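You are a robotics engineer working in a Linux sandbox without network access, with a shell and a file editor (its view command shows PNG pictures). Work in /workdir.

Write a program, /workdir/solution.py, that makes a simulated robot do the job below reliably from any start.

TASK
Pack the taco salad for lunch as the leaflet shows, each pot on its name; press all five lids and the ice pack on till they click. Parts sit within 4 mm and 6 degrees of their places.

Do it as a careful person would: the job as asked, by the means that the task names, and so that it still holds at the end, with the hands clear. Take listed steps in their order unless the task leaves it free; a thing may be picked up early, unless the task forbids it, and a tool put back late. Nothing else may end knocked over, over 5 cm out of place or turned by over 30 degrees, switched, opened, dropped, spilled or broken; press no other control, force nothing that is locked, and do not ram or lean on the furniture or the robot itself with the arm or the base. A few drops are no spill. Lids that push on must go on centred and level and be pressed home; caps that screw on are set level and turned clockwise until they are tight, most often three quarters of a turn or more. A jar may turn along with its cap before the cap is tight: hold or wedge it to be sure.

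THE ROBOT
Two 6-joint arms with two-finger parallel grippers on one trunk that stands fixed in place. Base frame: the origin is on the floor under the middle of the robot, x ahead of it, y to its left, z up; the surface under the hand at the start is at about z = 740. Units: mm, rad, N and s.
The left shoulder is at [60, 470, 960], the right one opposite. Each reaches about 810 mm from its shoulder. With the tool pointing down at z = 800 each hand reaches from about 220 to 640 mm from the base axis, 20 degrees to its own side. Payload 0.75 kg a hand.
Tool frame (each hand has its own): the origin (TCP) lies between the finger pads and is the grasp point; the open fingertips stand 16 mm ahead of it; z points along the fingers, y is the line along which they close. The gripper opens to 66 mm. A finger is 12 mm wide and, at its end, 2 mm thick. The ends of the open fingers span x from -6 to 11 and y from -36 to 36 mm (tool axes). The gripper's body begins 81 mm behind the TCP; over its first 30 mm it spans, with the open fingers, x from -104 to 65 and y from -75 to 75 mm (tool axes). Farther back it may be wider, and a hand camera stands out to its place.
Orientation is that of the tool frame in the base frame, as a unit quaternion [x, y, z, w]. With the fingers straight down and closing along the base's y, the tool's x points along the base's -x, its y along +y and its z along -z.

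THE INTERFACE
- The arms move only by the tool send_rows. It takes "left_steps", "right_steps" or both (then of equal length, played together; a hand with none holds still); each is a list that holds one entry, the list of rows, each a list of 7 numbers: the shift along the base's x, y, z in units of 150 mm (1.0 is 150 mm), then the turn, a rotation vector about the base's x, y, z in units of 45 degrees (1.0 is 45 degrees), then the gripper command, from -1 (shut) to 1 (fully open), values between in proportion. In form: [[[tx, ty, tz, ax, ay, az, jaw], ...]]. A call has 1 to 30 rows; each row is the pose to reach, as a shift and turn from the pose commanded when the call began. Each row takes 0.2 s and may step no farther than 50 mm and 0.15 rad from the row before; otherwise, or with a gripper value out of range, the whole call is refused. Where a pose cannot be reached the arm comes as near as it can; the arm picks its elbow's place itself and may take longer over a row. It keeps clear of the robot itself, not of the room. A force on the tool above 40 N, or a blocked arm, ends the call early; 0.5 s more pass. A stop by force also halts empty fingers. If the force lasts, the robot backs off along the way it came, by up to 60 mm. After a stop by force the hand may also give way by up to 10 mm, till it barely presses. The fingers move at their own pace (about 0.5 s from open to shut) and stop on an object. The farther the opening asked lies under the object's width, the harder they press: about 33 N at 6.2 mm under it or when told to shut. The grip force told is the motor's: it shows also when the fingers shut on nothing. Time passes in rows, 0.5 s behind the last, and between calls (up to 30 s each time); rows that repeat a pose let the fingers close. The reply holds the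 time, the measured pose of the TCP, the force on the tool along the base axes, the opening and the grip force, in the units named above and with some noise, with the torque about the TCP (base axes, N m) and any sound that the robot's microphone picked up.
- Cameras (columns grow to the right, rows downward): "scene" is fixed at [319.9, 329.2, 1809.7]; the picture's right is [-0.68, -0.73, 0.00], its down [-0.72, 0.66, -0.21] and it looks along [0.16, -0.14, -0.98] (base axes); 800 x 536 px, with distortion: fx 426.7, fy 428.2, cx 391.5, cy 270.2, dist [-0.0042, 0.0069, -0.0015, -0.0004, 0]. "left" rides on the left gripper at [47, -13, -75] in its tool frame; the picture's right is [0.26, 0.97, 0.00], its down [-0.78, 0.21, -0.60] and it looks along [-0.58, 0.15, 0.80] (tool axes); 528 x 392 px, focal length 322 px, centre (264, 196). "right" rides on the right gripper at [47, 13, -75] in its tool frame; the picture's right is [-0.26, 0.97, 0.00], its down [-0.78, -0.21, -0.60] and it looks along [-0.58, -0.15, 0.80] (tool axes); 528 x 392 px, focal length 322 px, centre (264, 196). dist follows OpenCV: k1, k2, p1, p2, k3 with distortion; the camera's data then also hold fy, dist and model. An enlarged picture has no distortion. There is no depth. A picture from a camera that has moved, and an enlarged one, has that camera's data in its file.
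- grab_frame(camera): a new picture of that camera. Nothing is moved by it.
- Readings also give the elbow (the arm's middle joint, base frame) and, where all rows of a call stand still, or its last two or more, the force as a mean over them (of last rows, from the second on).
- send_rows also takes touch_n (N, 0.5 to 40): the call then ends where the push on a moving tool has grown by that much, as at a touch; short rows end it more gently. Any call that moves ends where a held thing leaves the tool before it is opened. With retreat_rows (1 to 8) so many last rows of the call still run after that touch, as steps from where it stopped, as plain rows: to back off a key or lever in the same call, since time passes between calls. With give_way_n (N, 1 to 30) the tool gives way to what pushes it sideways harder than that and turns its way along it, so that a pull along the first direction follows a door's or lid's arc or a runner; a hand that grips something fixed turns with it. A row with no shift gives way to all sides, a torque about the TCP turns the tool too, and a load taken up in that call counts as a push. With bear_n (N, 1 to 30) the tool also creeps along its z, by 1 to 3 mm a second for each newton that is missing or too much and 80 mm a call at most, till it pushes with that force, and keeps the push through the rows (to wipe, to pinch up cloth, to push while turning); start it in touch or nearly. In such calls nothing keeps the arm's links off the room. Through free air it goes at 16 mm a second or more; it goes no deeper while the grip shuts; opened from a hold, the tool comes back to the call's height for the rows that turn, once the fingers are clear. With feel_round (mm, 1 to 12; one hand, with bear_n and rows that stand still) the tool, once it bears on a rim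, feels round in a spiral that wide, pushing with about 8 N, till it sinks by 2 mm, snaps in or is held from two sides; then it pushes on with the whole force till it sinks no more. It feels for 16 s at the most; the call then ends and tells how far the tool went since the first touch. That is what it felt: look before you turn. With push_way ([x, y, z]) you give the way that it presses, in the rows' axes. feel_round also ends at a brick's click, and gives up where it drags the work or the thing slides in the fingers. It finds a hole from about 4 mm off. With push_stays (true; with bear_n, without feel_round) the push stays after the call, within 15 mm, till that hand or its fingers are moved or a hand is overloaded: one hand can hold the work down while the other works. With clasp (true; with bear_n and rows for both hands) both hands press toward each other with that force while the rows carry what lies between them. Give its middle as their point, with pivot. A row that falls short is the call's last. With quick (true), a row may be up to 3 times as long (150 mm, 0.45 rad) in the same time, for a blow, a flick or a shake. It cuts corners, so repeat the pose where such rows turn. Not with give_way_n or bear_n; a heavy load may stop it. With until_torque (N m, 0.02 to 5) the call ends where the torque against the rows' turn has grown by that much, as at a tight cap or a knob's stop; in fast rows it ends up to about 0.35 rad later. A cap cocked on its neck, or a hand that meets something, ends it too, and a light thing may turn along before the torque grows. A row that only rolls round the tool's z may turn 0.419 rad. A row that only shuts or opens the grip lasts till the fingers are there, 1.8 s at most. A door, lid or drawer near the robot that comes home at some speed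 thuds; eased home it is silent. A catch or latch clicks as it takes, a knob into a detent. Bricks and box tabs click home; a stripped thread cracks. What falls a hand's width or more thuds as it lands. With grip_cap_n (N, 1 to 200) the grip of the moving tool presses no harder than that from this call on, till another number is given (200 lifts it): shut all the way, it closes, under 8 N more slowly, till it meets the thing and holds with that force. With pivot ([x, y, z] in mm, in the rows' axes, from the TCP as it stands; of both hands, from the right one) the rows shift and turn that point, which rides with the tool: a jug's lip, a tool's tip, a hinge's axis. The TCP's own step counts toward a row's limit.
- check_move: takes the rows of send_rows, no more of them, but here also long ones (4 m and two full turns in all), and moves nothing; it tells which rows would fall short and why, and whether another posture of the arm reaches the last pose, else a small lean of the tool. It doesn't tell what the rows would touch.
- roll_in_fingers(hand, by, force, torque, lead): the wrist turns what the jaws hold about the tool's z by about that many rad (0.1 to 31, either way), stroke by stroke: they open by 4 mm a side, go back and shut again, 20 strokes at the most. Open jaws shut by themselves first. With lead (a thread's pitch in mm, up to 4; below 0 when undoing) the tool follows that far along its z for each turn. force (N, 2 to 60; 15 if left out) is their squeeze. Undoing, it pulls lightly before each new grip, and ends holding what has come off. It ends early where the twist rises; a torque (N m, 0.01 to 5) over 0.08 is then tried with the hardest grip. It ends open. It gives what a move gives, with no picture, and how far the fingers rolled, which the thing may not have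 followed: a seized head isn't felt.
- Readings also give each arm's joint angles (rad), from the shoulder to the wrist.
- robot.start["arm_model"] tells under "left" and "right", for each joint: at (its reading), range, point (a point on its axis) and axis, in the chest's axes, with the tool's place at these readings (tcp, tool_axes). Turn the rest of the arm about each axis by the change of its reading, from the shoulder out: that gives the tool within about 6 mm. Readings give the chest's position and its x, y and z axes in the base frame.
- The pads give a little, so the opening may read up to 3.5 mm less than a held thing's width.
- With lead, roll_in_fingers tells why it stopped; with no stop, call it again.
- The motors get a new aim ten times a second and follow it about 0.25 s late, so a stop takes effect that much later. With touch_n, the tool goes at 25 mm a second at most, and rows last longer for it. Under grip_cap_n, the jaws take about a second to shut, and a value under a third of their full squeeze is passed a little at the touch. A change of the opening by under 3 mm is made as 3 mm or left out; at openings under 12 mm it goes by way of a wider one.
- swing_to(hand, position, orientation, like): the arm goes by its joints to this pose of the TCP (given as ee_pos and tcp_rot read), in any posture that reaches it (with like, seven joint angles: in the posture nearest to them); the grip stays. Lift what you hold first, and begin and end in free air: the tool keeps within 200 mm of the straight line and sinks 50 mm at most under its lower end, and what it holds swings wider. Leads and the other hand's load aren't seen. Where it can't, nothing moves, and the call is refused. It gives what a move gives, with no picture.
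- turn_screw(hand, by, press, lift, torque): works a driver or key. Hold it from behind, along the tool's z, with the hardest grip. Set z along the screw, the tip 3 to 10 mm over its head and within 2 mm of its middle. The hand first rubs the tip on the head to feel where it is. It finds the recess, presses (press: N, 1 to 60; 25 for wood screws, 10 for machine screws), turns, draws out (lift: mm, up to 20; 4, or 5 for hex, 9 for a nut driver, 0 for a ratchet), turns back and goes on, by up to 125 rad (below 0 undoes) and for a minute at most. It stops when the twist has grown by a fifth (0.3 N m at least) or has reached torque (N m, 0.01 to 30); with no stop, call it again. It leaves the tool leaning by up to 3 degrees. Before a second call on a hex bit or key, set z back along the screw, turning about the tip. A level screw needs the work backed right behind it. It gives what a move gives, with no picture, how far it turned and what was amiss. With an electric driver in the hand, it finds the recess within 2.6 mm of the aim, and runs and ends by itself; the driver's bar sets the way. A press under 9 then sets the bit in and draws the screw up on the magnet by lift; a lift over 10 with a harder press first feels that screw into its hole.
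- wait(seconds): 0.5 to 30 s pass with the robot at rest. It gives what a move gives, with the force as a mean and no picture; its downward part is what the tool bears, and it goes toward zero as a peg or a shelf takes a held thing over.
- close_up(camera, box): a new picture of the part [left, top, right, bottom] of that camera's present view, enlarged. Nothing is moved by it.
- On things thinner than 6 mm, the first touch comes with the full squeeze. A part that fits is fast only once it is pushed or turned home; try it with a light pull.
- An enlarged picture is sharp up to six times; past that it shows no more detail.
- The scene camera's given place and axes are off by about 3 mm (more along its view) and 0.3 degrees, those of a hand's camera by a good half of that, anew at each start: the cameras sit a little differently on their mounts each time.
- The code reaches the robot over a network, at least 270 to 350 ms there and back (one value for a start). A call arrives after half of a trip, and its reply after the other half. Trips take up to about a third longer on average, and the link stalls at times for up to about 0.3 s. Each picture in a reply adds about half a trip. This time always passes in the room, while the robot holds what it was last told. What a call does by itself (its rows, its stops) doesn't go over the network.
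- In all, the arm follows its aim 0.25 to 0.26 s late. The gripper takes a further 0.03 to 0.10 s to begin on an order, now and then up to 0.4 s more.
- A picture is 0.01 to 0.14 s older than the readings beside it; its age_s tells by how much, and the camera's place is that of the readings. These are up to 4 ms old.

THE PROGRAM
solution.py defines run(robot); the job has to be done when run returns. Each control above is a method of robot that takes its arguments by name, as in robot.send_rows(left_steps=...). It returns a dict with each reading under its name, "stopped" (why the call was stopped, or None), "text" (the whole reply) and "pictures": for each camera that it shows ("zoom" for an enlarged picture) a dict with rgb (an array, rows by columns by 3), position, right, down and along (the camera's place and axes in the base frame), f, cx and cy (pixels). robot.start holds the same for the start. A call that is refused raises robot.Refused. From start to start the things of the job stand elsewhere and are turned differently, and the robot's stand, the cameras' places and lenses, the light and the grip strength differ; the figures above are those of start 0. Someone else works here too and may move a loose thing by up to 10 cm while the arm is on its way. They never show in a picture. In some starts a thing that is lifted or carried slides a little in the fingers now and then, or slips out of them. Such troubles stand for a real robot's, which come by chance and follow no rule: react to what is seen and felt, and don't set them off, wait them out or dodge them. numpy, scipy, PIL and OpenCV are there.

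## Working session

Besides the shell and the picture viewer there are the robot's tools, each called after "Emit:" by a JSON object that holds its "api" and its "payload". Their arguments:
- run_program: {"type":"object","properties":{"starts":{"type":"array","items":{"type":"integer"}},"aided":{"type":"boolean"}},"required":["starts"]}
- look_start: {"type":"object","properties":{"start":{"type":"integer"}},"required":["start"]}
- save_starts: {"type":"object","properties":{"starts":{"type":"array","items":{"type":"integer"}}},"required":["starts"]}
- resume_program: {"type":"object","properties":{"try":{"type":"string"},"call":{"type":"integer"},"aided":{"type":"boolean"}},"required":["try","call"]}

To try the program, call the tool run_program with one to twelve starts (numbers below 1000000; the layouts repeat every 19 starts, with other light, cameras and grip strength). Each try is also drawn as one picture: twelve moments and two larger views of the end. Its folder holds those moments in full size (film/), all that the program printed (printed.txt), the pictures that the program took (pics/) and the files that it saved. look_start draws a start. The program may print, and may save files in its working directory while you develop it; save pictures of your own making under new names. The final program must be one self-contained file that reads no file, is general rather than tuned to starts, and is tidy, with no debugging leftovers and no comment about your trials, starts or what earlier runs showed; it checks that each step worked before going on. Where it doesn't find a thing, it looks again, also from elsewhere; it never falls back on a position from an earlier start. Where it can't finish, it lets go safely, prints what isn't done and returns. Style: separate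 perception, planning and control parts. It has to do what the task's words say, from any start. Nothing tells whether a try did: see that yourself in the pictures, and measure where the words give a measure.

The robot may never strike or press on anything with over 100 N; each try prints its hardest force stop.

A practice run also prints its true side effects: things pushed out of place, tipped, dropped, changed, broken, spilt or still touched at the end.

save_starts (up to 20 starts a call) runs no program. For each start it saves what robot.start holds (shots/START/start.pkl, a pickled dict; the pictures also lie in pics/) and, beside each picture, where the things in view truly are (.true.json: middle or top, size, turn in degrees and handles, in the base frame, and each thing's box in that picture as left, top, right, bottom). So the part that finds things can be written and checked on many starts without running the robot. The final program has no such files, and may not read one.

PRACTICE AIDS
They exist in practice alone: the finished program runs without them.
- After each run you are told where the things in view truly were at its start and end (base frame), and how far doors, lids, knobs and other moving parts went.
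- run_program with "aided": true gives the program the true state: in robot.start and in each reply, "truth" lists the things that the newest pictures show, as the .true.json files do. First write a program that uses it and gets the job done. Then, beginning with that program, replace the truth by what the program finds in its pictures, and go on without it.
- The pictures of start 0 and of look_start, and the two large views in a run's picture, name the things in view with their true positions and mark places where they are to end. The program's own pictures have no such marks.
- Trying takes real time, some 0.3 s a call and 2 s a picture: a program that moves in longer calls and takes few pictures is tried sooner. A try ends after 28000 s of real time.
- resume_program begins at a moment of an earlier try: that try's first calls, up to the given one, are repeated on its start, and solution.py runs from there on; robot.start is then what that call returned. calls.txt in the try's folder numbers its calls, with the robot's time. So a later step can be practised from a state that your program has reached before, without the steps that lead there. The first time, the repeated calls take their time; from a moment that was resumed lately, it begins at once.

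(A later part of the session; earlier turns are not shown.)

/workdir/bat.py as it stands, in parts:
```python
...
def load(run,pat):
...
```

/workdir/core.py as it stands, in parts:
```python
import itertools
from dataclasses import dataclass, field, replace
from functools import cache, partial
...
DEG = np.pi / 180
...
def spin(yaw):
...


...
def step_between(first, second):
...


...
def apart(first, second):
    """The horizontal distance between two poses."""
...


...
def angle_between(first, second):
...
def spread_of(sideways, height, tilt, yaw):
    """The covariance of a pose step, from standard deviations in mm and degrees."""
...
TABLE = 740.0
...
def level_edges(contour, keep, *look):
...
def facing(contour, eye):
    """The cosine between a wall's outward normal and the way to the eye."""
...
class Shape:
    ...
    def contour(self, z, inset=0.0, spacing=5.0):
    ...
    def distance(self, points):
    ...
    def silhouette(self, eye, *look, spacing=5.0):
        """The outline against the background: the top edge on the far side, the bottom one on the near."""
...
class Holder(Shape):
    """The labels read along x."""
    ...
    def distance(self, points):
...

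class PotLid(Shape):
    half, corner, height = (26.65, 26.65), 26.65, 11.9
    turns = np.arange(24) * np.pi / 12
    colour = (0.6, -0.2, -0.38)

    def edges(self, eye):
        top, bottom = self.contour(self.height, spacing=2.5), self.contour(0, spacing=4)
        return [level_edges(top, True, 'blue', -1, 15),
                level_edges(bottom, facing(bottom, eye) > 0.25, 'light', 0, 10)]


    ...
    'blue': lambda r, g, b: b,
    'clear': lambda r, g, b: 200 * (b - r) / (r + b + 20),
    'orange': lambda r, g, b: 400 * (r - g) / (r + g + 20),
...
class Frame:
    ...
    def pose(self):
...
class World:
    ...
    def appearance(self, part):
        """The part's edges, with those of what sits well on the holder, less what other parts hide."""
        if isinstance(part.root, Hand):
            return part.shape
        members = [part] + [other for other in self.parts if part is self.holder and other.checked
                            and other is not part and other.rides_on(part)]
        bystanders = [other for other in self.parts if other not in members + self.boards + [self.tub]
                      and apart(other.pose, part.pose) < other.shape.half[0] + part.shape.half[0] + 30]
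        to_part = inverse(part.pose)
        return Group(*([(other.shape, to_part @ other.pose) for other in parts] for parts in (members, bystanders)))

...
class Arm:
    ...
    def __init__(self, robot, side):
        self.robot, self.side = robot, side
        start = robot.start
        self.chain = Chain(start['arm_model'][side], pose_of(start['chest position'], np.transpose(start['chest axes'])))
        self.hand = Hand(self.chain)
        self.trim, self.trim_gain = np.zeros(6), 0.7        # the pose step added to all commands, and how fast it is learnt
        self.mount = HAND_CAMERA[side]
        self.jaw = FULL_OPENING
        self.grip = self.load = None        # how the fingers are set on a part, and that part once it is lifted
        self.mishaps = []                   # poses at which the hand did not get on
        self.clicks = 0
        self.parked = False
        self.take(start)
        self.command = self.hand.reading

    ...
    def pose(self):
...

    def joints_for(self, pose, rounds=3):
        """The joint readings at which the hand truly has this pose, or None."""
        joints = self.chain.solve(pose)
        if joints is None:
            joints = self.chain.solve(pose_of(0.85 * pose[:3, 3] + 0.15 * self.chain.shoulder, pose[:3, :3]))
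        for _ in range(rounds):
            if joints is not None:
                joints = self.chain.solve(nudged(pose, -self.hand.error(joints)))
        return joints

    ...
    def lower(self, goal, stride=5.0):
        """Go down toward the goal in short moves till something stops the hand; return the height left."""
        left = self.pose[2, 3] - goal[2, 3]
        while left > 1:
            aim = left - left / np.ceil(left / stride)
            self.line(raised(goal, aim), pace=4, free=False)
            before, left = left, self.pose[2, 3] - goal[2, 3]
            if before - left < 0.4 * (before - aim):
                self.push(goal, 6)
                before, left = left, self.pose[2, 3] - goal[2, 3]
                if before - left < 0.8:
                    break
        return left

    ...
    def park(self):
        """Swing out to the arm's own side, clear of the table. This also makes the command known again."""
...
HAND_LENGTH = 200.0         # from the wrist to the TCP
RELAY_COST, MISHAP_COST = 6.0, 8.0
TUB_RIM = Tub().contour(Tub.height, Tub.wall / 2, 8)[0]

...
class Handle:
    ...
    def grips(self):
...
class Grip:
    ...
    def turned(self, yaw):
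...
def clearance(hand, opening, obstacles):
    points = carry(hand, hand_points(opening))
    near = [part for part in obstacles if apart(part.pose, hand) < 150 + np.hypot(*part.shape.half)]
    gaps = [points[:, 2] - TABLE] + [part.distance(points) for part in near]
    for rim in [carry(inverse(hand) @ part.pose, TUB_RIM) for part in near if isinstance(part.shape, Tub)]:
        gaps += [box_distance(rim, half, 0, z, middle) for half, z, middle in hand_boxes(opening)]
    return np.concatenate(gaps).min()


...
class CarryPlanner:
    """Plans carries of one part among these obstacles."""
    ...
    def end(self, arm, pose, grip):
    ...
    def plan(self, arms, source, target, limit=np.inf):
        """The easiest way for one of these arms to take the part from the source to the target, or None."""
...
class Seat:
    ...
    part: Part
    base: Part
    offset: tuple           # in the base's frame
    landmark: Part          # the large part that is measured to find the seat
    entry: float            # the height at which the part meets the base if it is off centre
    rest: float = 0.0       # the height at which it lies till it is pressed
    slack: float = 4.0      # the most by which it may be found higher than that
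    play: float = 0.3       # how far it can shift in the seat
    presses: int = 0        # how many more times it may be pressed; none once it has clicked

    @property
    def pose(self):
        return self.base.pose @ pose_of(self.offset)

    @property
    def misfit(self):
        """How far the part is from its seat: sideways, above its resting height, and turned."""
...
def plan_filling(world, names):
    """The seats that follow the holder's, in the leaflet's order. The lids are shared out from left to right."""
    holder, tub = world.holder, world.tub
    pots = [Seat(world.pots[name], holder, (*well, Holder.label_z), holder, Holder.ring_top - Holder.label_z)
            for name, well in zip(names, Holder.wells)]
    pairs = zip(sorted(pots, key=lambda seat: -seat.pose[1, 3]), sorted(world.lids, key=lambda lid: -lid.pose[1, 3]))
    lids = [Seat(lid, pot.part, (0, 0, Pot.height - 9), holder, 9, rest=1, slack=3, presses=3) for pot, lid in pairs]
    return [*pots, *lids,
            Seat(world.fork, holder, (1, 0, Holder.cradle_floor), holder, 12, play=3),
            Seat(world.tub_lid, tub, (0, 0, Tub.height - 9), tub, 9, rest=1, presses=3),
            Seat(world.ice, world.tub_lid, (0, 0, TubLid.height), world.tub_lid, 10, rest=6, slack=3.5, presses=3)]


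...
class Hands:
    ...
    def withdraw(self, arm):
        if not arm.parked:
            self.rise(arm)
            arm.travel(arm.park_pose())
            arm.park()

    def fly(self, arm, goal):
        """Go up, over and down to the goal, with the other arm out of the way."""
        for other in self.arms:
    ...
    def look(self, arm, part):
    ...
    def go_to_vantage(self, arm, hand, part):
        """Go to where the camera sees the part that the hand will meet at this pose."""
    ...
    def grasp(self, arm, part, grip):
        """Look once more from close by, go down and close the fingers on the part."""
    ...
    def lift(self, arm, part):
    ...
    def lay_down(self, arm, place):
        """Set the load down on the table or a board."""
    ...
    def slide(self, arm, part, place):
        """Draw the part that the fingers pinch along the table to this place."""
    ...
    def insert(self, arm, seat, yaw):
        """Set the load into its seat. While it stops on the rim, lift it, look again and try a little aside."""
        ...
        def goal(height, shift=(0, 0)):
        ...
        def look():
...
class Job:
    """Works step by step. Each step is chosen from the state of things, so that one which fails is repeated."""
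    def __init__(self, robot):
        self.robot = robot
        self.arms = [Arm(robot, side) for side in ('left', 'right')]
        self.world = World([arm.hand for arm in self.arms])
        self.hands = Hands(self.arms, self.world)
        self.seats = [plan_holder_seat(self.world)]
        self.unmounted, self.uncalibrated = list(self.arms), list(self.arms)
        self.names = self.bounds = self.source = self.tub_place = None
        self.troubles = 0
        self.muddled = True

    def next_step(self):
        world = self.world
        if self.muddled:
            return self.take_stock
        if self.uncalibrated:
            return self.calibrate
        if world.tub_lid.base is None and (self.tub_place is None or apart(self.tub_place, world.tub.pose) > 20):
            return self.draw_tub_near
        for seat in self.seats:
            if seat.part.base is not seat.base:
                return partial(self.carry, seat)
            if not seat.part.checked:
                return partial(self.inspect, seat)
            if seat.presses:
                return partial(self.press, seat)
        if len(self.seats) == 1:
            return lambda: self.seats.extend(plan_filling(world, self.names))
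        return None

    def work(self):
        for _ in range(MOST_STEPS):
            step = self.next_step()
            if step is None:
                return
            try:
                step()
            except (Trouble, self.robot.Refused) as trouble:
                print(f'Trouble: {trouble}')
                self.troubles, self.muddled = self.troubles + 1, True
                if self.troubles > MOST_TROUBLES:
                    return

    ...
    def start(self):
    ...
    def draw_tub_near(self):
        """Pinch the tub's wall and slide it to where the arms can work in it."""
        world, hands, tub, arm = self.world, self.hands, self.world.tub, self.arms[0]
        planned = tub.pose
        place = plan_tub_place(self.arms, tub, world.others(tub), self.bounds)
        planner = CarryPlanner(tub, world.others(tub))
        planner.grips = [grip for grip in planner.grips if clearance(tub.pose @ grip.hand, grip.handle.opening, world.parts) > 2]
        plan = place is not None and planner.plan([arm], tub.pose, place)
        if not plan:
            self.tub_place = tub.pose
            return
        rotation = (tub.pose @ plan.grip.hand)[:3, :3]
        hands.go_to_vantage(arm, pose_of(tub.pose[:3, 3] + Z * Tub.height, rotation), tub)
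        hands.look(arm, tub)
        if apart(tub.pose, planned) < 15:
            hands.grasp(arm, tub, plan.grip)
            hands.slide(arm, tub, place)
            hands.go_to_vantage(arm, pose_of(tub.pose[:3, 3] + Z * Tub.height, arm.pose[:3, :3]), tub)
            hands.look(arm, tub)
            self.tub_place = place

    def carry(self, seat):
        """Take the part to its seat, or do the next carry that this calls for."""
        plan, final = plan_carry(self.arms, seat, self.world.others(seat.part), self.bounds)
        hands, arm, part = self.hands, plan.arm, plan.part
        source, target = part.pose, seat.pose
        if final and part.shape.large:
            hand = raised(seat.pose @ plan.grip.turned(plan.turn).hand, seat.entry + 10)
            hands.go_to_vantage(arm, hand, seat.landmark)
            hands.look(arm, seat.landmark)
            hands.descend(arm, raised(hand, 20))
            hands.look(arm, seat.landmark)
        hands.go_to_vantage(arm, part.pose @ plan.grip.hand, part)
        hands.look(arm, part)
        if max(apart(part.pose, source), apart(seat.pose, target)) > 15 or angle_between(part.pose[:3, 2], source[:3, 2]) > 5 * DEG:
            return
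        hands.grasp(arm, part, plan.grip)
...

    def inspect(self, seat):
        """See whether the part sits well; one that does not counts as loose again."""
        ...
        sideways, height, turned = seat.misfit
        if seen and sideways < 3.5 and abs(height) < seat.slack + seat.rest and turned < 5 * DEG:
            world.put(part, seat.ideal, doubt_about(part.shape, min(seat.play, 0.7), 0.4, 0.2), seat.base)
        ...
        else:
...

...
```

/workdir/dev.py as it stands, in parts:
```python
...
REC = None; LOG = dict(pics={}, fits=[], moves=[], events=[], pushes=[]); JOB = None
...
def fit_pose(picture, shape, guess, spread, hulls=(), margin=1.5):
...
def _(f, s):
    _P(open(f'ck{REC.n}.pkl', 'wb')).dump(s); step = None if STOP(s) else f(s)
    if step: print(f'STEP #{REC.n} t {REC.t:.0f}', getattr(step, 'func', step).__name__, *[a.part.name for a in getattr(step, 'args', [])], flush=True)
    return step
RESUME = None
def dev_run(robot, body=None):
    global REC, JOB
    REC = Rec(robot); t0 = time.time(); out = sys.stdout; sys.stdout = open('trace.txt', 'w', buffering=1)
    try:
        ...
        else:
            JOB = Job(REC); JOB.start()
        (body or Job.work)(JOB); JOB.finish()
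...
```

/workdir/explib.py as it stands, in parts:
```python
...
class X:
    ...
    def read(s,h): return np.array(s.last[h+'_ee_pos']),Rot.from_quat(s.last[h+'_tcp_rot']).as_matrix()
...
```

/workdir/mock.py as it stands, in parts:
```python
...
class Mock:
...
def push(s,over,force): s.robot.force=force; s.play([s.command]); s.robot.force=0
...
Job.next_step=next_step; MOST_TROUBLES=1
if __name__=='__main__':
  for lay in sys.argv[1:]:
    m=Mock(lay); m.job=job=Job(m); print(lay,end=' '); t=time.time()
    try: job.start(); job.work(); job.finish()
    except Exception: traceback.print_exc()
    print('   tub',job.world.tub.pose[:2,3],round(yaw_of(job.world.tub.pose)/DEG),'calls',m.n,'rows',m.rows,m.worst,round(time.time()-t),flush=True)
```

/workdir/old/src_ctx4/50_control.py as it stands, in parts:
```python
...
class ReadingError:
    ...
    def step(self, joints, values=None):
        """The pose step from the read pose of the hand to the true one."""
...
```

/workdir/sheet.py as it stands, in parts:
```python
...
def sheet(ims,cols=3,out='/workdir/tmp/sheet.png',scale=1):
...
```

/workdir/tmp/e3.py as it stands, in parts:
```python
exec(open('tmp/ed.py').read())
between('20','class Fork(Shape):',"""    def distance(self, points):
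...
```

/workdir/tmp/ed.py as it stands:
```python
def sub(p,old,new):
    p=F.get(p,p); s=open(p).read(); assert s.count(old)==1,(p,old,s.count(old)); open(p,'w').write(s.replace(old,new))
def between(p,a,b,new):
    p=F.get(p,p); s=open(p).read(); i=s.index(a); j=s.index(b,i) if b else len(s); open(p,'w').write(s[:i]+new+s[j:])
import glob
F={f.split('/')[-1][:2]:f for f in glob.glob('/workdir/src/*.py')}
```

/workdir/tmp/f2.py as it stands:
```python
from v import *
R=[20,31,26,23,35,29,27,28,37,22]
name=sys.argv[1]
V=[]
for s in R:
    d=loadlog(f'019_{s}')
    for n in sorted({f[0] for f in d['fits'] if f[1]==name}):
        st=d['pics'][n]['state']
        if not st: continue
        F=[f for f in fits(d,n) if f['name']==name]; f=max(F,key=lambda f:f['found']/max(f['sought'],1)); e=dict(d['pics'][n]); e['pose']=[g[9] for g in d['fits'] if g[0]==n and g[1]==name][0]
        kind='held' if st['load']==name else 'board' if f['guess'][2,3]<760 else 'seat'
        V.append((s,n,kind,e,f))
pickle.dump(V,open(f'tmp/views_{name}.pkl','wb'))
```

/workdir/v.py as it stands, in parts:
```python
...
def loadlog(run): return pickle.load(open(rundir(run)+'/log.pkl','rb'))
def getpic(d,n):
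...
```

View /workdir/tmp/sheet.png

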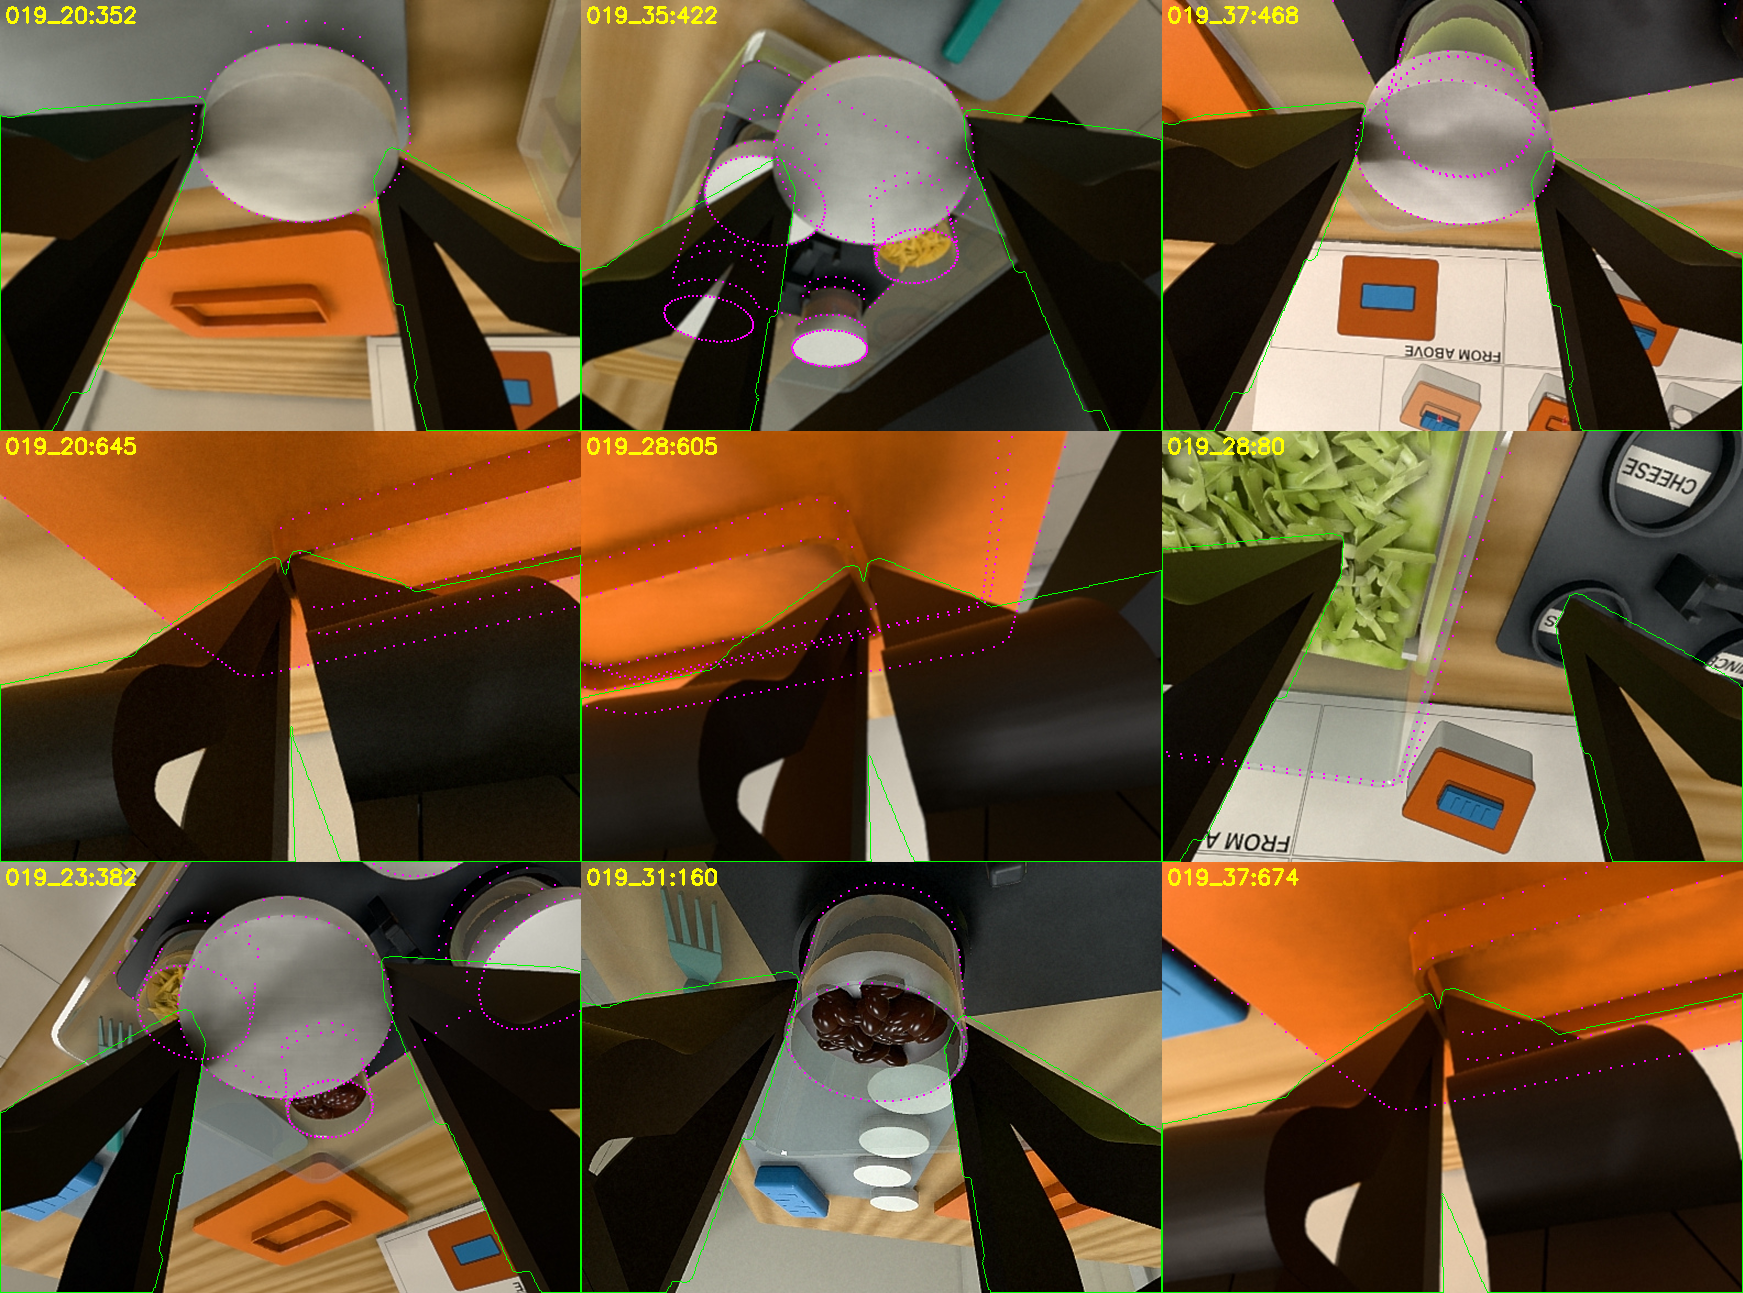

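```bash
cd /workdir; cat > tmp/e4.py <<'EOF'
exec(open('tmp/ed.py').read())
sub('30',"'clear': lambda r, g, b: 200 * (b - r) / (r + b + 20),","'cool': lambda r, g, b: b - 0.8 * r,")
s=open(F['20']).read().replace("'clear'","'cool'"); open(F['20'],'w').write(s)
sub('20',"""        top, bottom = self.contour(self.height, spacing=2.5), self.contour(0, spacing=4)
        return [level_edges(top, True, 'blue', -1, 15),
""","""        top, brow, bottom = self.contour(self.height, spacing=2.5), self.contour(self.height, spacing=4), self.contour(0, spacing=3)
        return [level_edges(top, facing(top, eye) < 0.1, 'blue', -1, 15),
                level_edges(brow, facing(brow, eye) >= 0.1, 'blue', -1, 6),
""")
sub('20',"class PotLid(Shape):",'''class FilledTubLid(TubLid):
    """With the ice pack in it, the frame's faint edges are too easily mistaken."""

    def edges(self, eye):
        return self.silhouette(eye, 'orange', -1, 15, spacing=4)


class PotLid(Shape):''')
sub('45',"""            return part.shape
        members""","""            return part.shape
        if self.ice.base is part:
            return FilledTubLid()
        members""")
sub('50',"""        left = self.pose[2, 3] - goal[2, 3]
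        while left > 1:""","""        left, stalls = self.pose[2, 3] - goal[2, 3], 0
        while left > 1 and stalls < 3:""")
sub('50',"""                self.push(goal, 6)
                before, left = left, self.pose[2, 3] - goal[2, 3]
                if before - left < 0.8:
                    break
""","""                self.push(goal, 6 + 2 * stalls)
                before, left = left, self.pose[2, 3] - goal[2, 3]
                if before - left < 0.8:
                    stalls += 3 if self.force[2] > 5 else 1
""")
sub('50','''"""Go down toward the goal in short moves till something stops the hand; return the height left."""''',
 '''"""Go down toward the goal in short moves till something stops the hand; return the height left.
        A stall without a force on the hand may be mere friction, and is tried again."""''')
sub('60',"""    gaps = [points[:, 2] - TABLE] + [part.distance(points) for part in near]
""","""    gaps = [points[:, 2] - TABLE + FLOOR_ALLOWANCE]
    gaps += [part.distance(points) + FLOOR_ALLOWANCE * isinstance(part.shape, Board) for part in near]
""")
sub('60',"RELAY_COST, MISHAP_COST = 6.0, 8.0\n","RELAY_COST, MISHAP_COST = 6.0, 4.0\nFLOOR_ALLOWANCE = 4.0       # the fingertips may come that much nearer to the table and the boards than to other things\n")
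sub('10',"from dataclasses","from contextlib import contextmanager\nfrom dataclasses")
sub('50',"""    def joints_for(self""",'''    @contextmanager
    def working_at(self, pose):
        """If the work fails, the pose is noted, so that another way is preferred next time."""
        try:
            yield
        except Trouble:
            self.mishaps.append(pose)
            raise

    def joints_for(self''')
sub('50',"        self.mishaps = []                   # poses at which the hand did not get on\n","        self.mishaps = []\n")
sub('60',"    presses: int = 0 ","    tolerance: float = 3.5  # the most by which it may be found aside\n    presses: int = 0 ")
sub('60',"(1, 0, Holder.cradle_floor), holder, 12, play=3)","(0.5, 0, Holder.cradle_floor), holder, 12, play=3, tolerance=2.5)")
sub('70',"sideways < 3.5 and","sideways < seat.tolerance and")
sub('70',"""            hands.grasp(arm, tub, plan.grip)
            hands.slide(arm, tub, place)
""","""            with arm.working_at(tub.pose @ plan.grip.hand):
                hands.grasp(arm, tub, plan.grip)
                hands.slide(arm, tub, place)
""")
between('70',"        hands.go_to_vantage(arm, part.pose @ plan.grip.hand, part)","    def inspect","""        with arm.working_at(source @ plan.grip.hand):
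            hands.go_to_vantage(arm, part.pose @ plan.grip.hand, part)
            hands.look(arm, part)
            if max(apart(part.pose, source), apart(seat.pose, target)) > 15 or angle_between(part.pose[:3, 2], source[:3, 2]) > 5 * DEG:
                return
            hands.grasp(arm, part, plan.grip)
        self.source = part.pose
        hands.lift(arm, part)
        clicks = arm.clicks
        with arm.working_at(plan.target @ plan.grip.turned(plan.turn).hand):
            if final:
                hands.insert(arm, seat, plan.turn)
            else:
                hands.lay_down(arm, plan.target @ spin(plan.turn))
        if final and arm.clicks > clicks:
            seat.presses = 0

""")
sub('70',"""        if self.muddled:
            return self.take_stock""","""        if not self.started:
            return self.start
        if self.muddled:
            return self.take_stock""")
sub('70',"        self.muddled = True\n\n","        self.started, self.muddled = False, True\n\n")
sub('70',"            arm.park()\n\n","            arm.park()\n        self.started = True\n\n")
sub('70',"    job.start()\n","")
sub('70',"""            except (Trouble, self.robot.Refused) as trouble:
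                print(f'Trouble: {trouble}')
                self.troubles""","""            except Exception as trouble:
                print(f'Trouble: {trouble}')
                self.troubles""")
sub('70',"except (Trouble, self.robot.Refused) as trouble:","except Exception as trouble:")
sub('dev.py',"JOB = Job(REC); JOB.start()","JOB = Job(REC)")
sub('dev.py',"""*[a.part.name for a in getattr(step, 'args', [])], flush=True)
    return step""","""*[a.part.name for a in getattr(step, 'args', [])], flush=True)
    def guarded():
        try: step()
        except Trouble: raise
        except Exception: traceback.print_exc(file=sys.stdout); raise
    return step and guarded""")
sub('mock.py',"job.start(); ","")
EOF
python3 tmp/e4.py; ./r tmp/f2.py "pot lid"; cat > tmp/f5.py <<'EOF'
from v import *
V=pickle.load(open('tmp/views_pot lid.pkl','rb')); rows={}
for s,n,kind,e,f in V[::2]+[v for v in V if v[4]['found']<.7*v[4]['sought']]:
    p=getpic(dict(pics={0:e}),0); b=fit_pose(p,f['shape'],f['guess'],spread_of(2,2,1.5,1),f['hulls'])
    if b.sought>20: rows.setdefault(kind,[]).append([f['found']/max(f['sought'],1),b.support,np.linalg.norm(step_between(b.pose,f['pose'])[:3])])
for k,r in rows.items(): r=np.array(r); print(k,len(r),'old',np.percentile(r[:,0],[0,5,25,50]),'new',np.percentile(r[:,1],[0,5,25,50]),'diff',np.percentile(r[:,2],[50,90,100]))
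EOF
./r tmp/f5.py; (python3 mock.py 0 1 2 3 4 5 6 7 8 > tmp/m1.txt 2>&1 &  python3 mock.py 9 10 11 12 13 14 15 16 17 18 > tmp/m2.txt 2>&1; wait); cat tmp/m1.txt tmp/m2.txt | cut -c1-330
```

```text
board 52 old [ 0.95  0.95  0.98  1.  ] new [ 0.91  0.94  0.97  1.  ] diff [ 0.12  0.51  1.1 ]
held 93 old [ 0.6   0.62  0.71  0.79] new [ 0.58  0.74  0.83  0.9 ] diff [ 0.11  0.8   5.89]
seat 71 old [ 0.87  0.93  0.95  0.97] new [ 0.78  0.85  0.95  0.98] diff [ 0.15  0.35  0.85]
Still running in the background as job /tmp/bash_jobs.1000/1a50ad10112b (pid 6649).
```

```bash
cd /workdir; cat tmp/m1.txt tmp/m2.txt | cut -c1-330
```

```text
0 ho:L6p(1) mi:L18(1) be:L12(1) to:L18(2) ch:L6(2) po:L24(2) po:L18(3) po:R6(0)> po:L18(1) po:R6(0)> po:L12(1) fo:L6(0) tu:R36p(14)> tu:L24(2) ic:R12(1)> ic:L0(1) The lunch is packed.
   tub [537.2 189.8] 3 calls 449 rows 3653 {'carry tub lid/tub lid': -0.9} 27
1 ho:L12p(1) mi:L12(1) be:L12(1) to:L12(2) ch:L6(2) fo:R24(3)> po:R18(1)> po:L12(2) po:R6(0)> po:L18(2) po:R24(5) po:R0(0)> po:L18(1) fo:R24(3)> fo:L18(1) tu:R30p(10)> tu:L24(4) ic:R0(0)> ic:L18(2) The lunch is packed.
   tub [448.7 127.9] 0 calls 507 rows 4238 {} 46
2 ho:L0(0) mi:L12(2) be:L12(1) to:L6(2) ch:L12(1) po:R24(2) po:R12(1) po:R12(1) po:R6(1) fo:R12(1)> fo:R12(1) tu:R12(1) ic:R12(2) The lunch is packed.
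   tub [359.3  45.7] -74 calls 382 rows 3067 {} 23
3 no truth wooden board
ho:L6p(1) mi:L12(1) be:L12(1) to:L18(2) ch:L6(2) po:R30(5) po:R18(3) po:R18(5) po:R6(1) fo:R24(3) tu:R30(6) ic:R24(3) The lunch is packed.
   tub [390.3  61.7] -172 calls 365 rows 3010 {'carry pot lid/wooden board': -3.5} 21
4 ho:L0(0) mi:L12(1) be:L12(1) to:L6(2) ch:L12(1) po:R24(2) po:R18(3) po:R12(1) po:R6(2) fo:R12(1) tu:R12(1) ic:R12(1) The lunch is packed.
   tub [345.   53.3] -88 calls 367 rows 2943 {} 20
5 ho:L6(1) mi:L12(1) be:L12(1) to:L6(2) ch:L12(2) po:R24(3) po:R24(3) po:R12(2) po:R12(1) fo:R12(1) tu:R18(2) ic:R12(1) The lunch is packed.
   tub [377.8  41.2] -93 calls 367 rows 2903 {} 18
6 ho:L0(0) mi:L12(1) be:L12(1) to:L6(2) ch:L12(2) po:R30(6) po:R30(4) po:R6(2) po:R12(2) fo:R18(1) tu:R18(1) ic:R18(2) The lunch is packed.
   tub [375.4  60.1] 89 calls 367 rows 2969 {} 18
7 ho:L0(0) mi:L12(1) be:L18(1) to:L6(2) ch:L18(2) po:R12(1) po:R12(1) po:R12(1) po:R6(2) fo:R0(0) tu:R0(0) ic:R0(1) The lunch is packed.
   tub [338.8  -8. ] -90 calls 367 rows 2889 {} 20
8 ho:L0(0) mi:L6(2) be:L12(2) to:L12(1) ch:L18(1) po:R36(8) po:R18(3) po:R24(3) po:R6(1) fo:R24(3) tu:R24(4) ic:R30(5) The lunch is packed.
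   tub [422.2  57.1] -175 calls 372 rows 3098 {} 17
9 ho:L0(0) mi:L12(1) be:L12(1) to:L12(2) ch:L6(2) po:L6(2) po:L12(2) po:L24(2) po:R24(4) fo:L0(2) tu:R30p(10) ic:L24(3) The lunch is packed.
   tub [348.7 179. ] -176 calls 372 rows 3064 {} 20
10 ho:L0(0) mi:L6(2) be:L12(2) to:L12(1) ch:L18(1) po:R18(1) po:R24(2) po:R6(1) po:R6(1) fo:R12(1) tu:R18(1) ic:R18(2) The lunch is packed.
   tub [374.2  40.9] -4 calls 365 rows 2964 {} 19
11 ho:L6(0) mi:L6(2) be:L6(2) to:L18(1) ch:L24(2) po:R12(1) po:R24(2) po:R6(1) po:R6(1) fo:R0(1) tu:R18(1) ic:R12(1) The lunch is packed.
   tub [408.   -1.4] -1 calls 364 rows 2877 {} 20
12 ho:L6(1) mi:L6(2) be:L6(2) to:L18(1) ch:L18(2) po:R0(0)> po:R0(0)> po:R0(0)> po:R0(0)> po:R0(0)> po:R0(0)> po:R0(0)> po:R0(0)> po:R0(0)> po:R0(0)> po:R0(0)> po:R0(0)> po:R0(0)> po:R0(0)> po:R0(0)> po:R0(0)> po:R0(0)> po:R0(0)> po:R0(0)> po:R0(0)> po:R0(0)> po:R0(0)> po:R0(0)> po:R0(0)> po:R0(0)> po:R0(0)> po:R0(0)> po:R0(0)> 
   tub [464.8  45.8] 22 calls 2075 rows 14632 {} 472
13 ho:L0(0) mi:L6(2) be:L12(2) to:L12(1) ch:L18(1) po:R24(3) po:R18(2) po:R12(1) po:R6(1) fo:R12(1) tu:R18(1) ic:R18(2) The lunch is packed.
   tub [407.1  27.1] -174 calls 369 rows 3026 {} 17
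14 ho:L0(0) mi:L6(2) be:L12(2) to:L12(1) ch:L18(1) po:R12(1) po:R24(2) po:R6(1) po:R12(1) fo:R0(2) tu:R18(2) ic:R12(1) The lunch is packed.
   tub [390.8  17.4] 0 calls 361 rows 2885 {} 19
```

```bash
cd /workdir; cat > tmp/m12.py <<'EOF'
import sys; sys.argv=['x']
exec(open('mock.py').read().replace("if __name__=='__main__':","if 0:"))
_p2=plan_carry; cnt=[0]
def plan_carry(arms,seat,obs,b):
    plan,fin=_p2(arms,seat,obs,b)
    if 'lid' in seat.part.name:
        pl=CarryPlanner(seat.part,obs); d=pl.plan(arms,seat.part.pose,seat.pose)
        print('\n part',seat.part.pose[:3,3],'seat',seat.pose[:3,3],'direct',d and (d.arm.side,round(d.cost,1)),'stop',plan.target[:3,3])
        for g in pl.grips[:7]: print('   ',round(np.arccos(-g.hand[2,2])/DEG),[np.round([pl.end(a,seat.part.pose,g)[0],pl.end(a,seat.pose,g)[0]],1) for a in arms])
        cnt[0]+=1
        if cnt[0]==3: raise SystemExit
    return plan,fin
m=Mock('12'); m.job=job=Job(m); job.work()
EOF
python3 tmp/m12.py; cat tmp/m2.txt | tail -8| cut -c1-330
```

```text
ho:L6(1) mi:L6(2) be:L6(2) to:L18(1) ch:L18(2) po:R0(0)> 
 part [ 458. -122.  747.] seat [500.1 105.4 809.4] direct None stop [ 384. -141.  747.]
    0 [array([inf, 1.9]), array([0.1, inf])]
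    6 [array([inf, 1.1]), array([ 0., inf])]
    12 [array([inf,  1.]), array([ 0., inf])]
    18 [array([inf, 1.4]), array([ 0., inf])]
    24 [array([inf,  1.]), array([ 0., inf])]
    6 [array([inf, 2.2]), array([0.1, inf])]
    12 [array([inf, 2.8]), array([0.2, inf])]
po:R0(0)> 
 part [ 384. -141.  746.] seat [500.1 105.4 809.4] direct None stop [ 384. -141.  747.]
    0 [array([inf, 1.9]), array([ 0., inf])]
    6 [array([inf, 1.1]), array([ 0., inf])]
    12 [array([inf,  1.]), array([ 0., inf])]
    18 [array([inf, 1.4]), array([0.1, inf])]
    24 [array([inf,  1.]), array([0.3, inf])]
    6 [array([inf, 2.2]), array([0.1, inf])]
    12 [array([inf, 2.8]), array([0.2, inf])]
po:R0(0)> 
 part [ 384. -141.  746.] seat [500.1 105.4 809.4] direct None stop [ 384. -141.  747.]
    0 [array([inf, 1.9]), array([ 0., inf])]
    6 [array([inf, 1.1]), array([ 0., inf])]
    12 [array([inf,  1.]), array([ 0., inf])]
    18 [array([inf, 1.4]), array([0.1, inf])]
    24 [array([inf,  1.]), array([0.3, inf])]
    6 [array([inf, 2.2]), array([0.1, inf])]
    12 [array([inf, 2.8]), array([0.2, inf])]
13 ho:L0(0) mi:L6(2) be:L12(2) to:L12(1) ch:L18(1) po:R24(3) po:R18(2) po:R12(1) po:R6(1) fo:R12(1) tu:R18(1) ic:R18(2) The lunch is packed.
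   tub [407.1  27.1] -174 calls 369 rows 3026 {} 17
14 ho:L0(0) mi:L6(2) be:L12(2) to:L12(1) ch:L18(1) po:R12(1) po:R24(2) po:R6(1) po:R12(1) fo:R0(2) tu:R18(2) ic:R12(1) The lunch is packed.
   tub [390.8  17.4] 0 calls 361 rows 2885 {} 19
15 ho:L6(1) mi:L12(1) be:L24(2) to:L6(2) ch:L24(2) po:R12(1) po:R12(1) po:R12(1) po:R6(2) fo:R0(1) tu:R0(0) ic:R0(1) The lunch is packed.
   tub [349.7 -25.5] -89 calls 364 rows 2894 {} 20
16 ho:L0(0) mi:L12(2) be:L12(1) to:L6(2) ch:L12(1) po:R24(2) po:R12(1) po:R12(1) po:R6(2) fo:R6(0) tu:R6(0) ic:R6(1) The lunch is packed.
   tub [331.9  38. ] -89 calls 363 rows 2866 {} 21
```

```bash
cd /workdir; cat tmp/m2.txt | tail -4| cut -c1-330; grep "PLAN\|TUB" runs/019_start31/printed.txt | cut -c1-170; cat > tmp/t2.py <<'EOF'
from v import *
ims=[]
for s in (31,20,19,22,37,28,26,23):
    d=loadlog(f'019_{s}'); n=min(n for n,e in d['pics'].items() if e['state'] is None and e['f']>1000); p=getpic(d,n)
    im=p.rgb.copy()
    for x in range(200,861,100): im[int((860-x)/.8)-1:int((860-x)/.8)+1,::6]=(255,0,0)
    for y in range(-500,621,100): im[::6,int((620-y)/.8)-1:int((620-y)/.8)+1]=(255,0,0) if y else (0,0,255)
    ims.append((f'{s} L{s%19}',cv2.resize(im,None,fx=.55,fy=.55,interpolation=cv2.INTER_AREA)))
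sheet(ims,2)
EOF
./r tmp/t2.py
```

```text
16 ho:L0(0) mi:L12(2) be:L12(1) to:L6(2) ch:L12(1) po:R24(2) po:R12(1) po:R12(1) po:R6(2) fo:R6(0) tu:R6(0) ic:R6(1) The lunch is packed.
   tub [331.9  38. ] -89 calls 363 rows 2866 {} 21
17 ho:L6(1) mi:L6(2) be:L6(2) to:L12(1) ch:L18(1) po:R24(2) po:R18(1) po:R6(1) po:R6(1) fo:R0(2) tu:R12(1) ic:R12(1) The lunch is packed.
   tub [400.1  13.2] 180 calls 359 rows 2880 {} 20
 TUB [579.5 42.0 740.0 y166 t0.0] -> [466.1 38.1 740.0 y-158 t0.0]
 PLAN holder [617.0 264.3 740.1 y-85 t0.0] left cost 1.4 lean 12 pt (-22, 0, 26) head 5 stop False cpu 0.0
 PLAN mince pot [344.1 266.9 745.2 y0 t0.3] left cost 2.3 lean 24 pt (0, 0, 34) head -0 stop False cpu 0.4
 PLAN beans pot [374.9 348.9 745.2 y0 t0.2] left cost 1.2 lean 18 pt (0, 0, 34) head -0 stop False cpu 0.2
 PLAN tomato pot [489.6 350.5 745.5 y-0 t0.7] left cost 2.1 lean 12 pt (0, 0, 34) head -15 stop False cpu 0.5
 PLAN cheese pot [459.0 210.9 745.1 y0 t0.6] left cost 1.2 lean 6 pt (0, 0, 34) head -30 stop False cpu 0.4
 PLAN pot lid [461.2 -125.7 744.7 y-0 t0.2] right cost 6.5 lean 0 pt (0, 0, 7) head 120 stop [309.9 4.0 740.0 y0 t0.0] cpu 4.6
 PLAN pot lid [310.2 5.5 741.7 y-74 t0.0] left cost 2.4 lean 12 pt (0, 0, 7) head -14 stop False cpu 1.0
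 PLAN pot lid [460.9 -199.6 744.7 y-0 t0.1] right cost 8.5 lean 18 pt (0, 0, 7) head 30 stop False cpu 6.6
 PLAN pot lid [461.1 -271.7 744.6 y-0 t0.2] right cost 7.0 lean 0 pt (0, 0, 7) head -45 stop [316.9 32.0 740.0 y0 t0.0] cpu 4.4
 PLAN pot lid [316.7 33.1 738.1 y75 t0.0] left cost 6.8 lean 24 pt (0, 0, 7) head -30 stop False cpu 1.0
 PLAN pot lid [483.9 -350.5 744.7 y0 t0.1] right cost 7.7 lean 6 pt (0, 0, 7) head 150 stop False cpu 0.8
 PLAN fork [345.0 -97.3 744.9 y80 t0.0] left cost 10.5 lean 18 pt (-8, 0, 7) head -100 stop False cpu 15.4
 PLAN tub lid [634.8 -307.5 740.2 y81 t0.0] right cost 3.4 lean 18 pt (-35, 0, 17) head 81 stop False cpu 0.0
 PLAN ice pack [375.1 -354.1 744.8 y106 t0.9] right cost 4.4 lean 24 pt (0, 0, 15) head 106 stop False cpu 0.0
```

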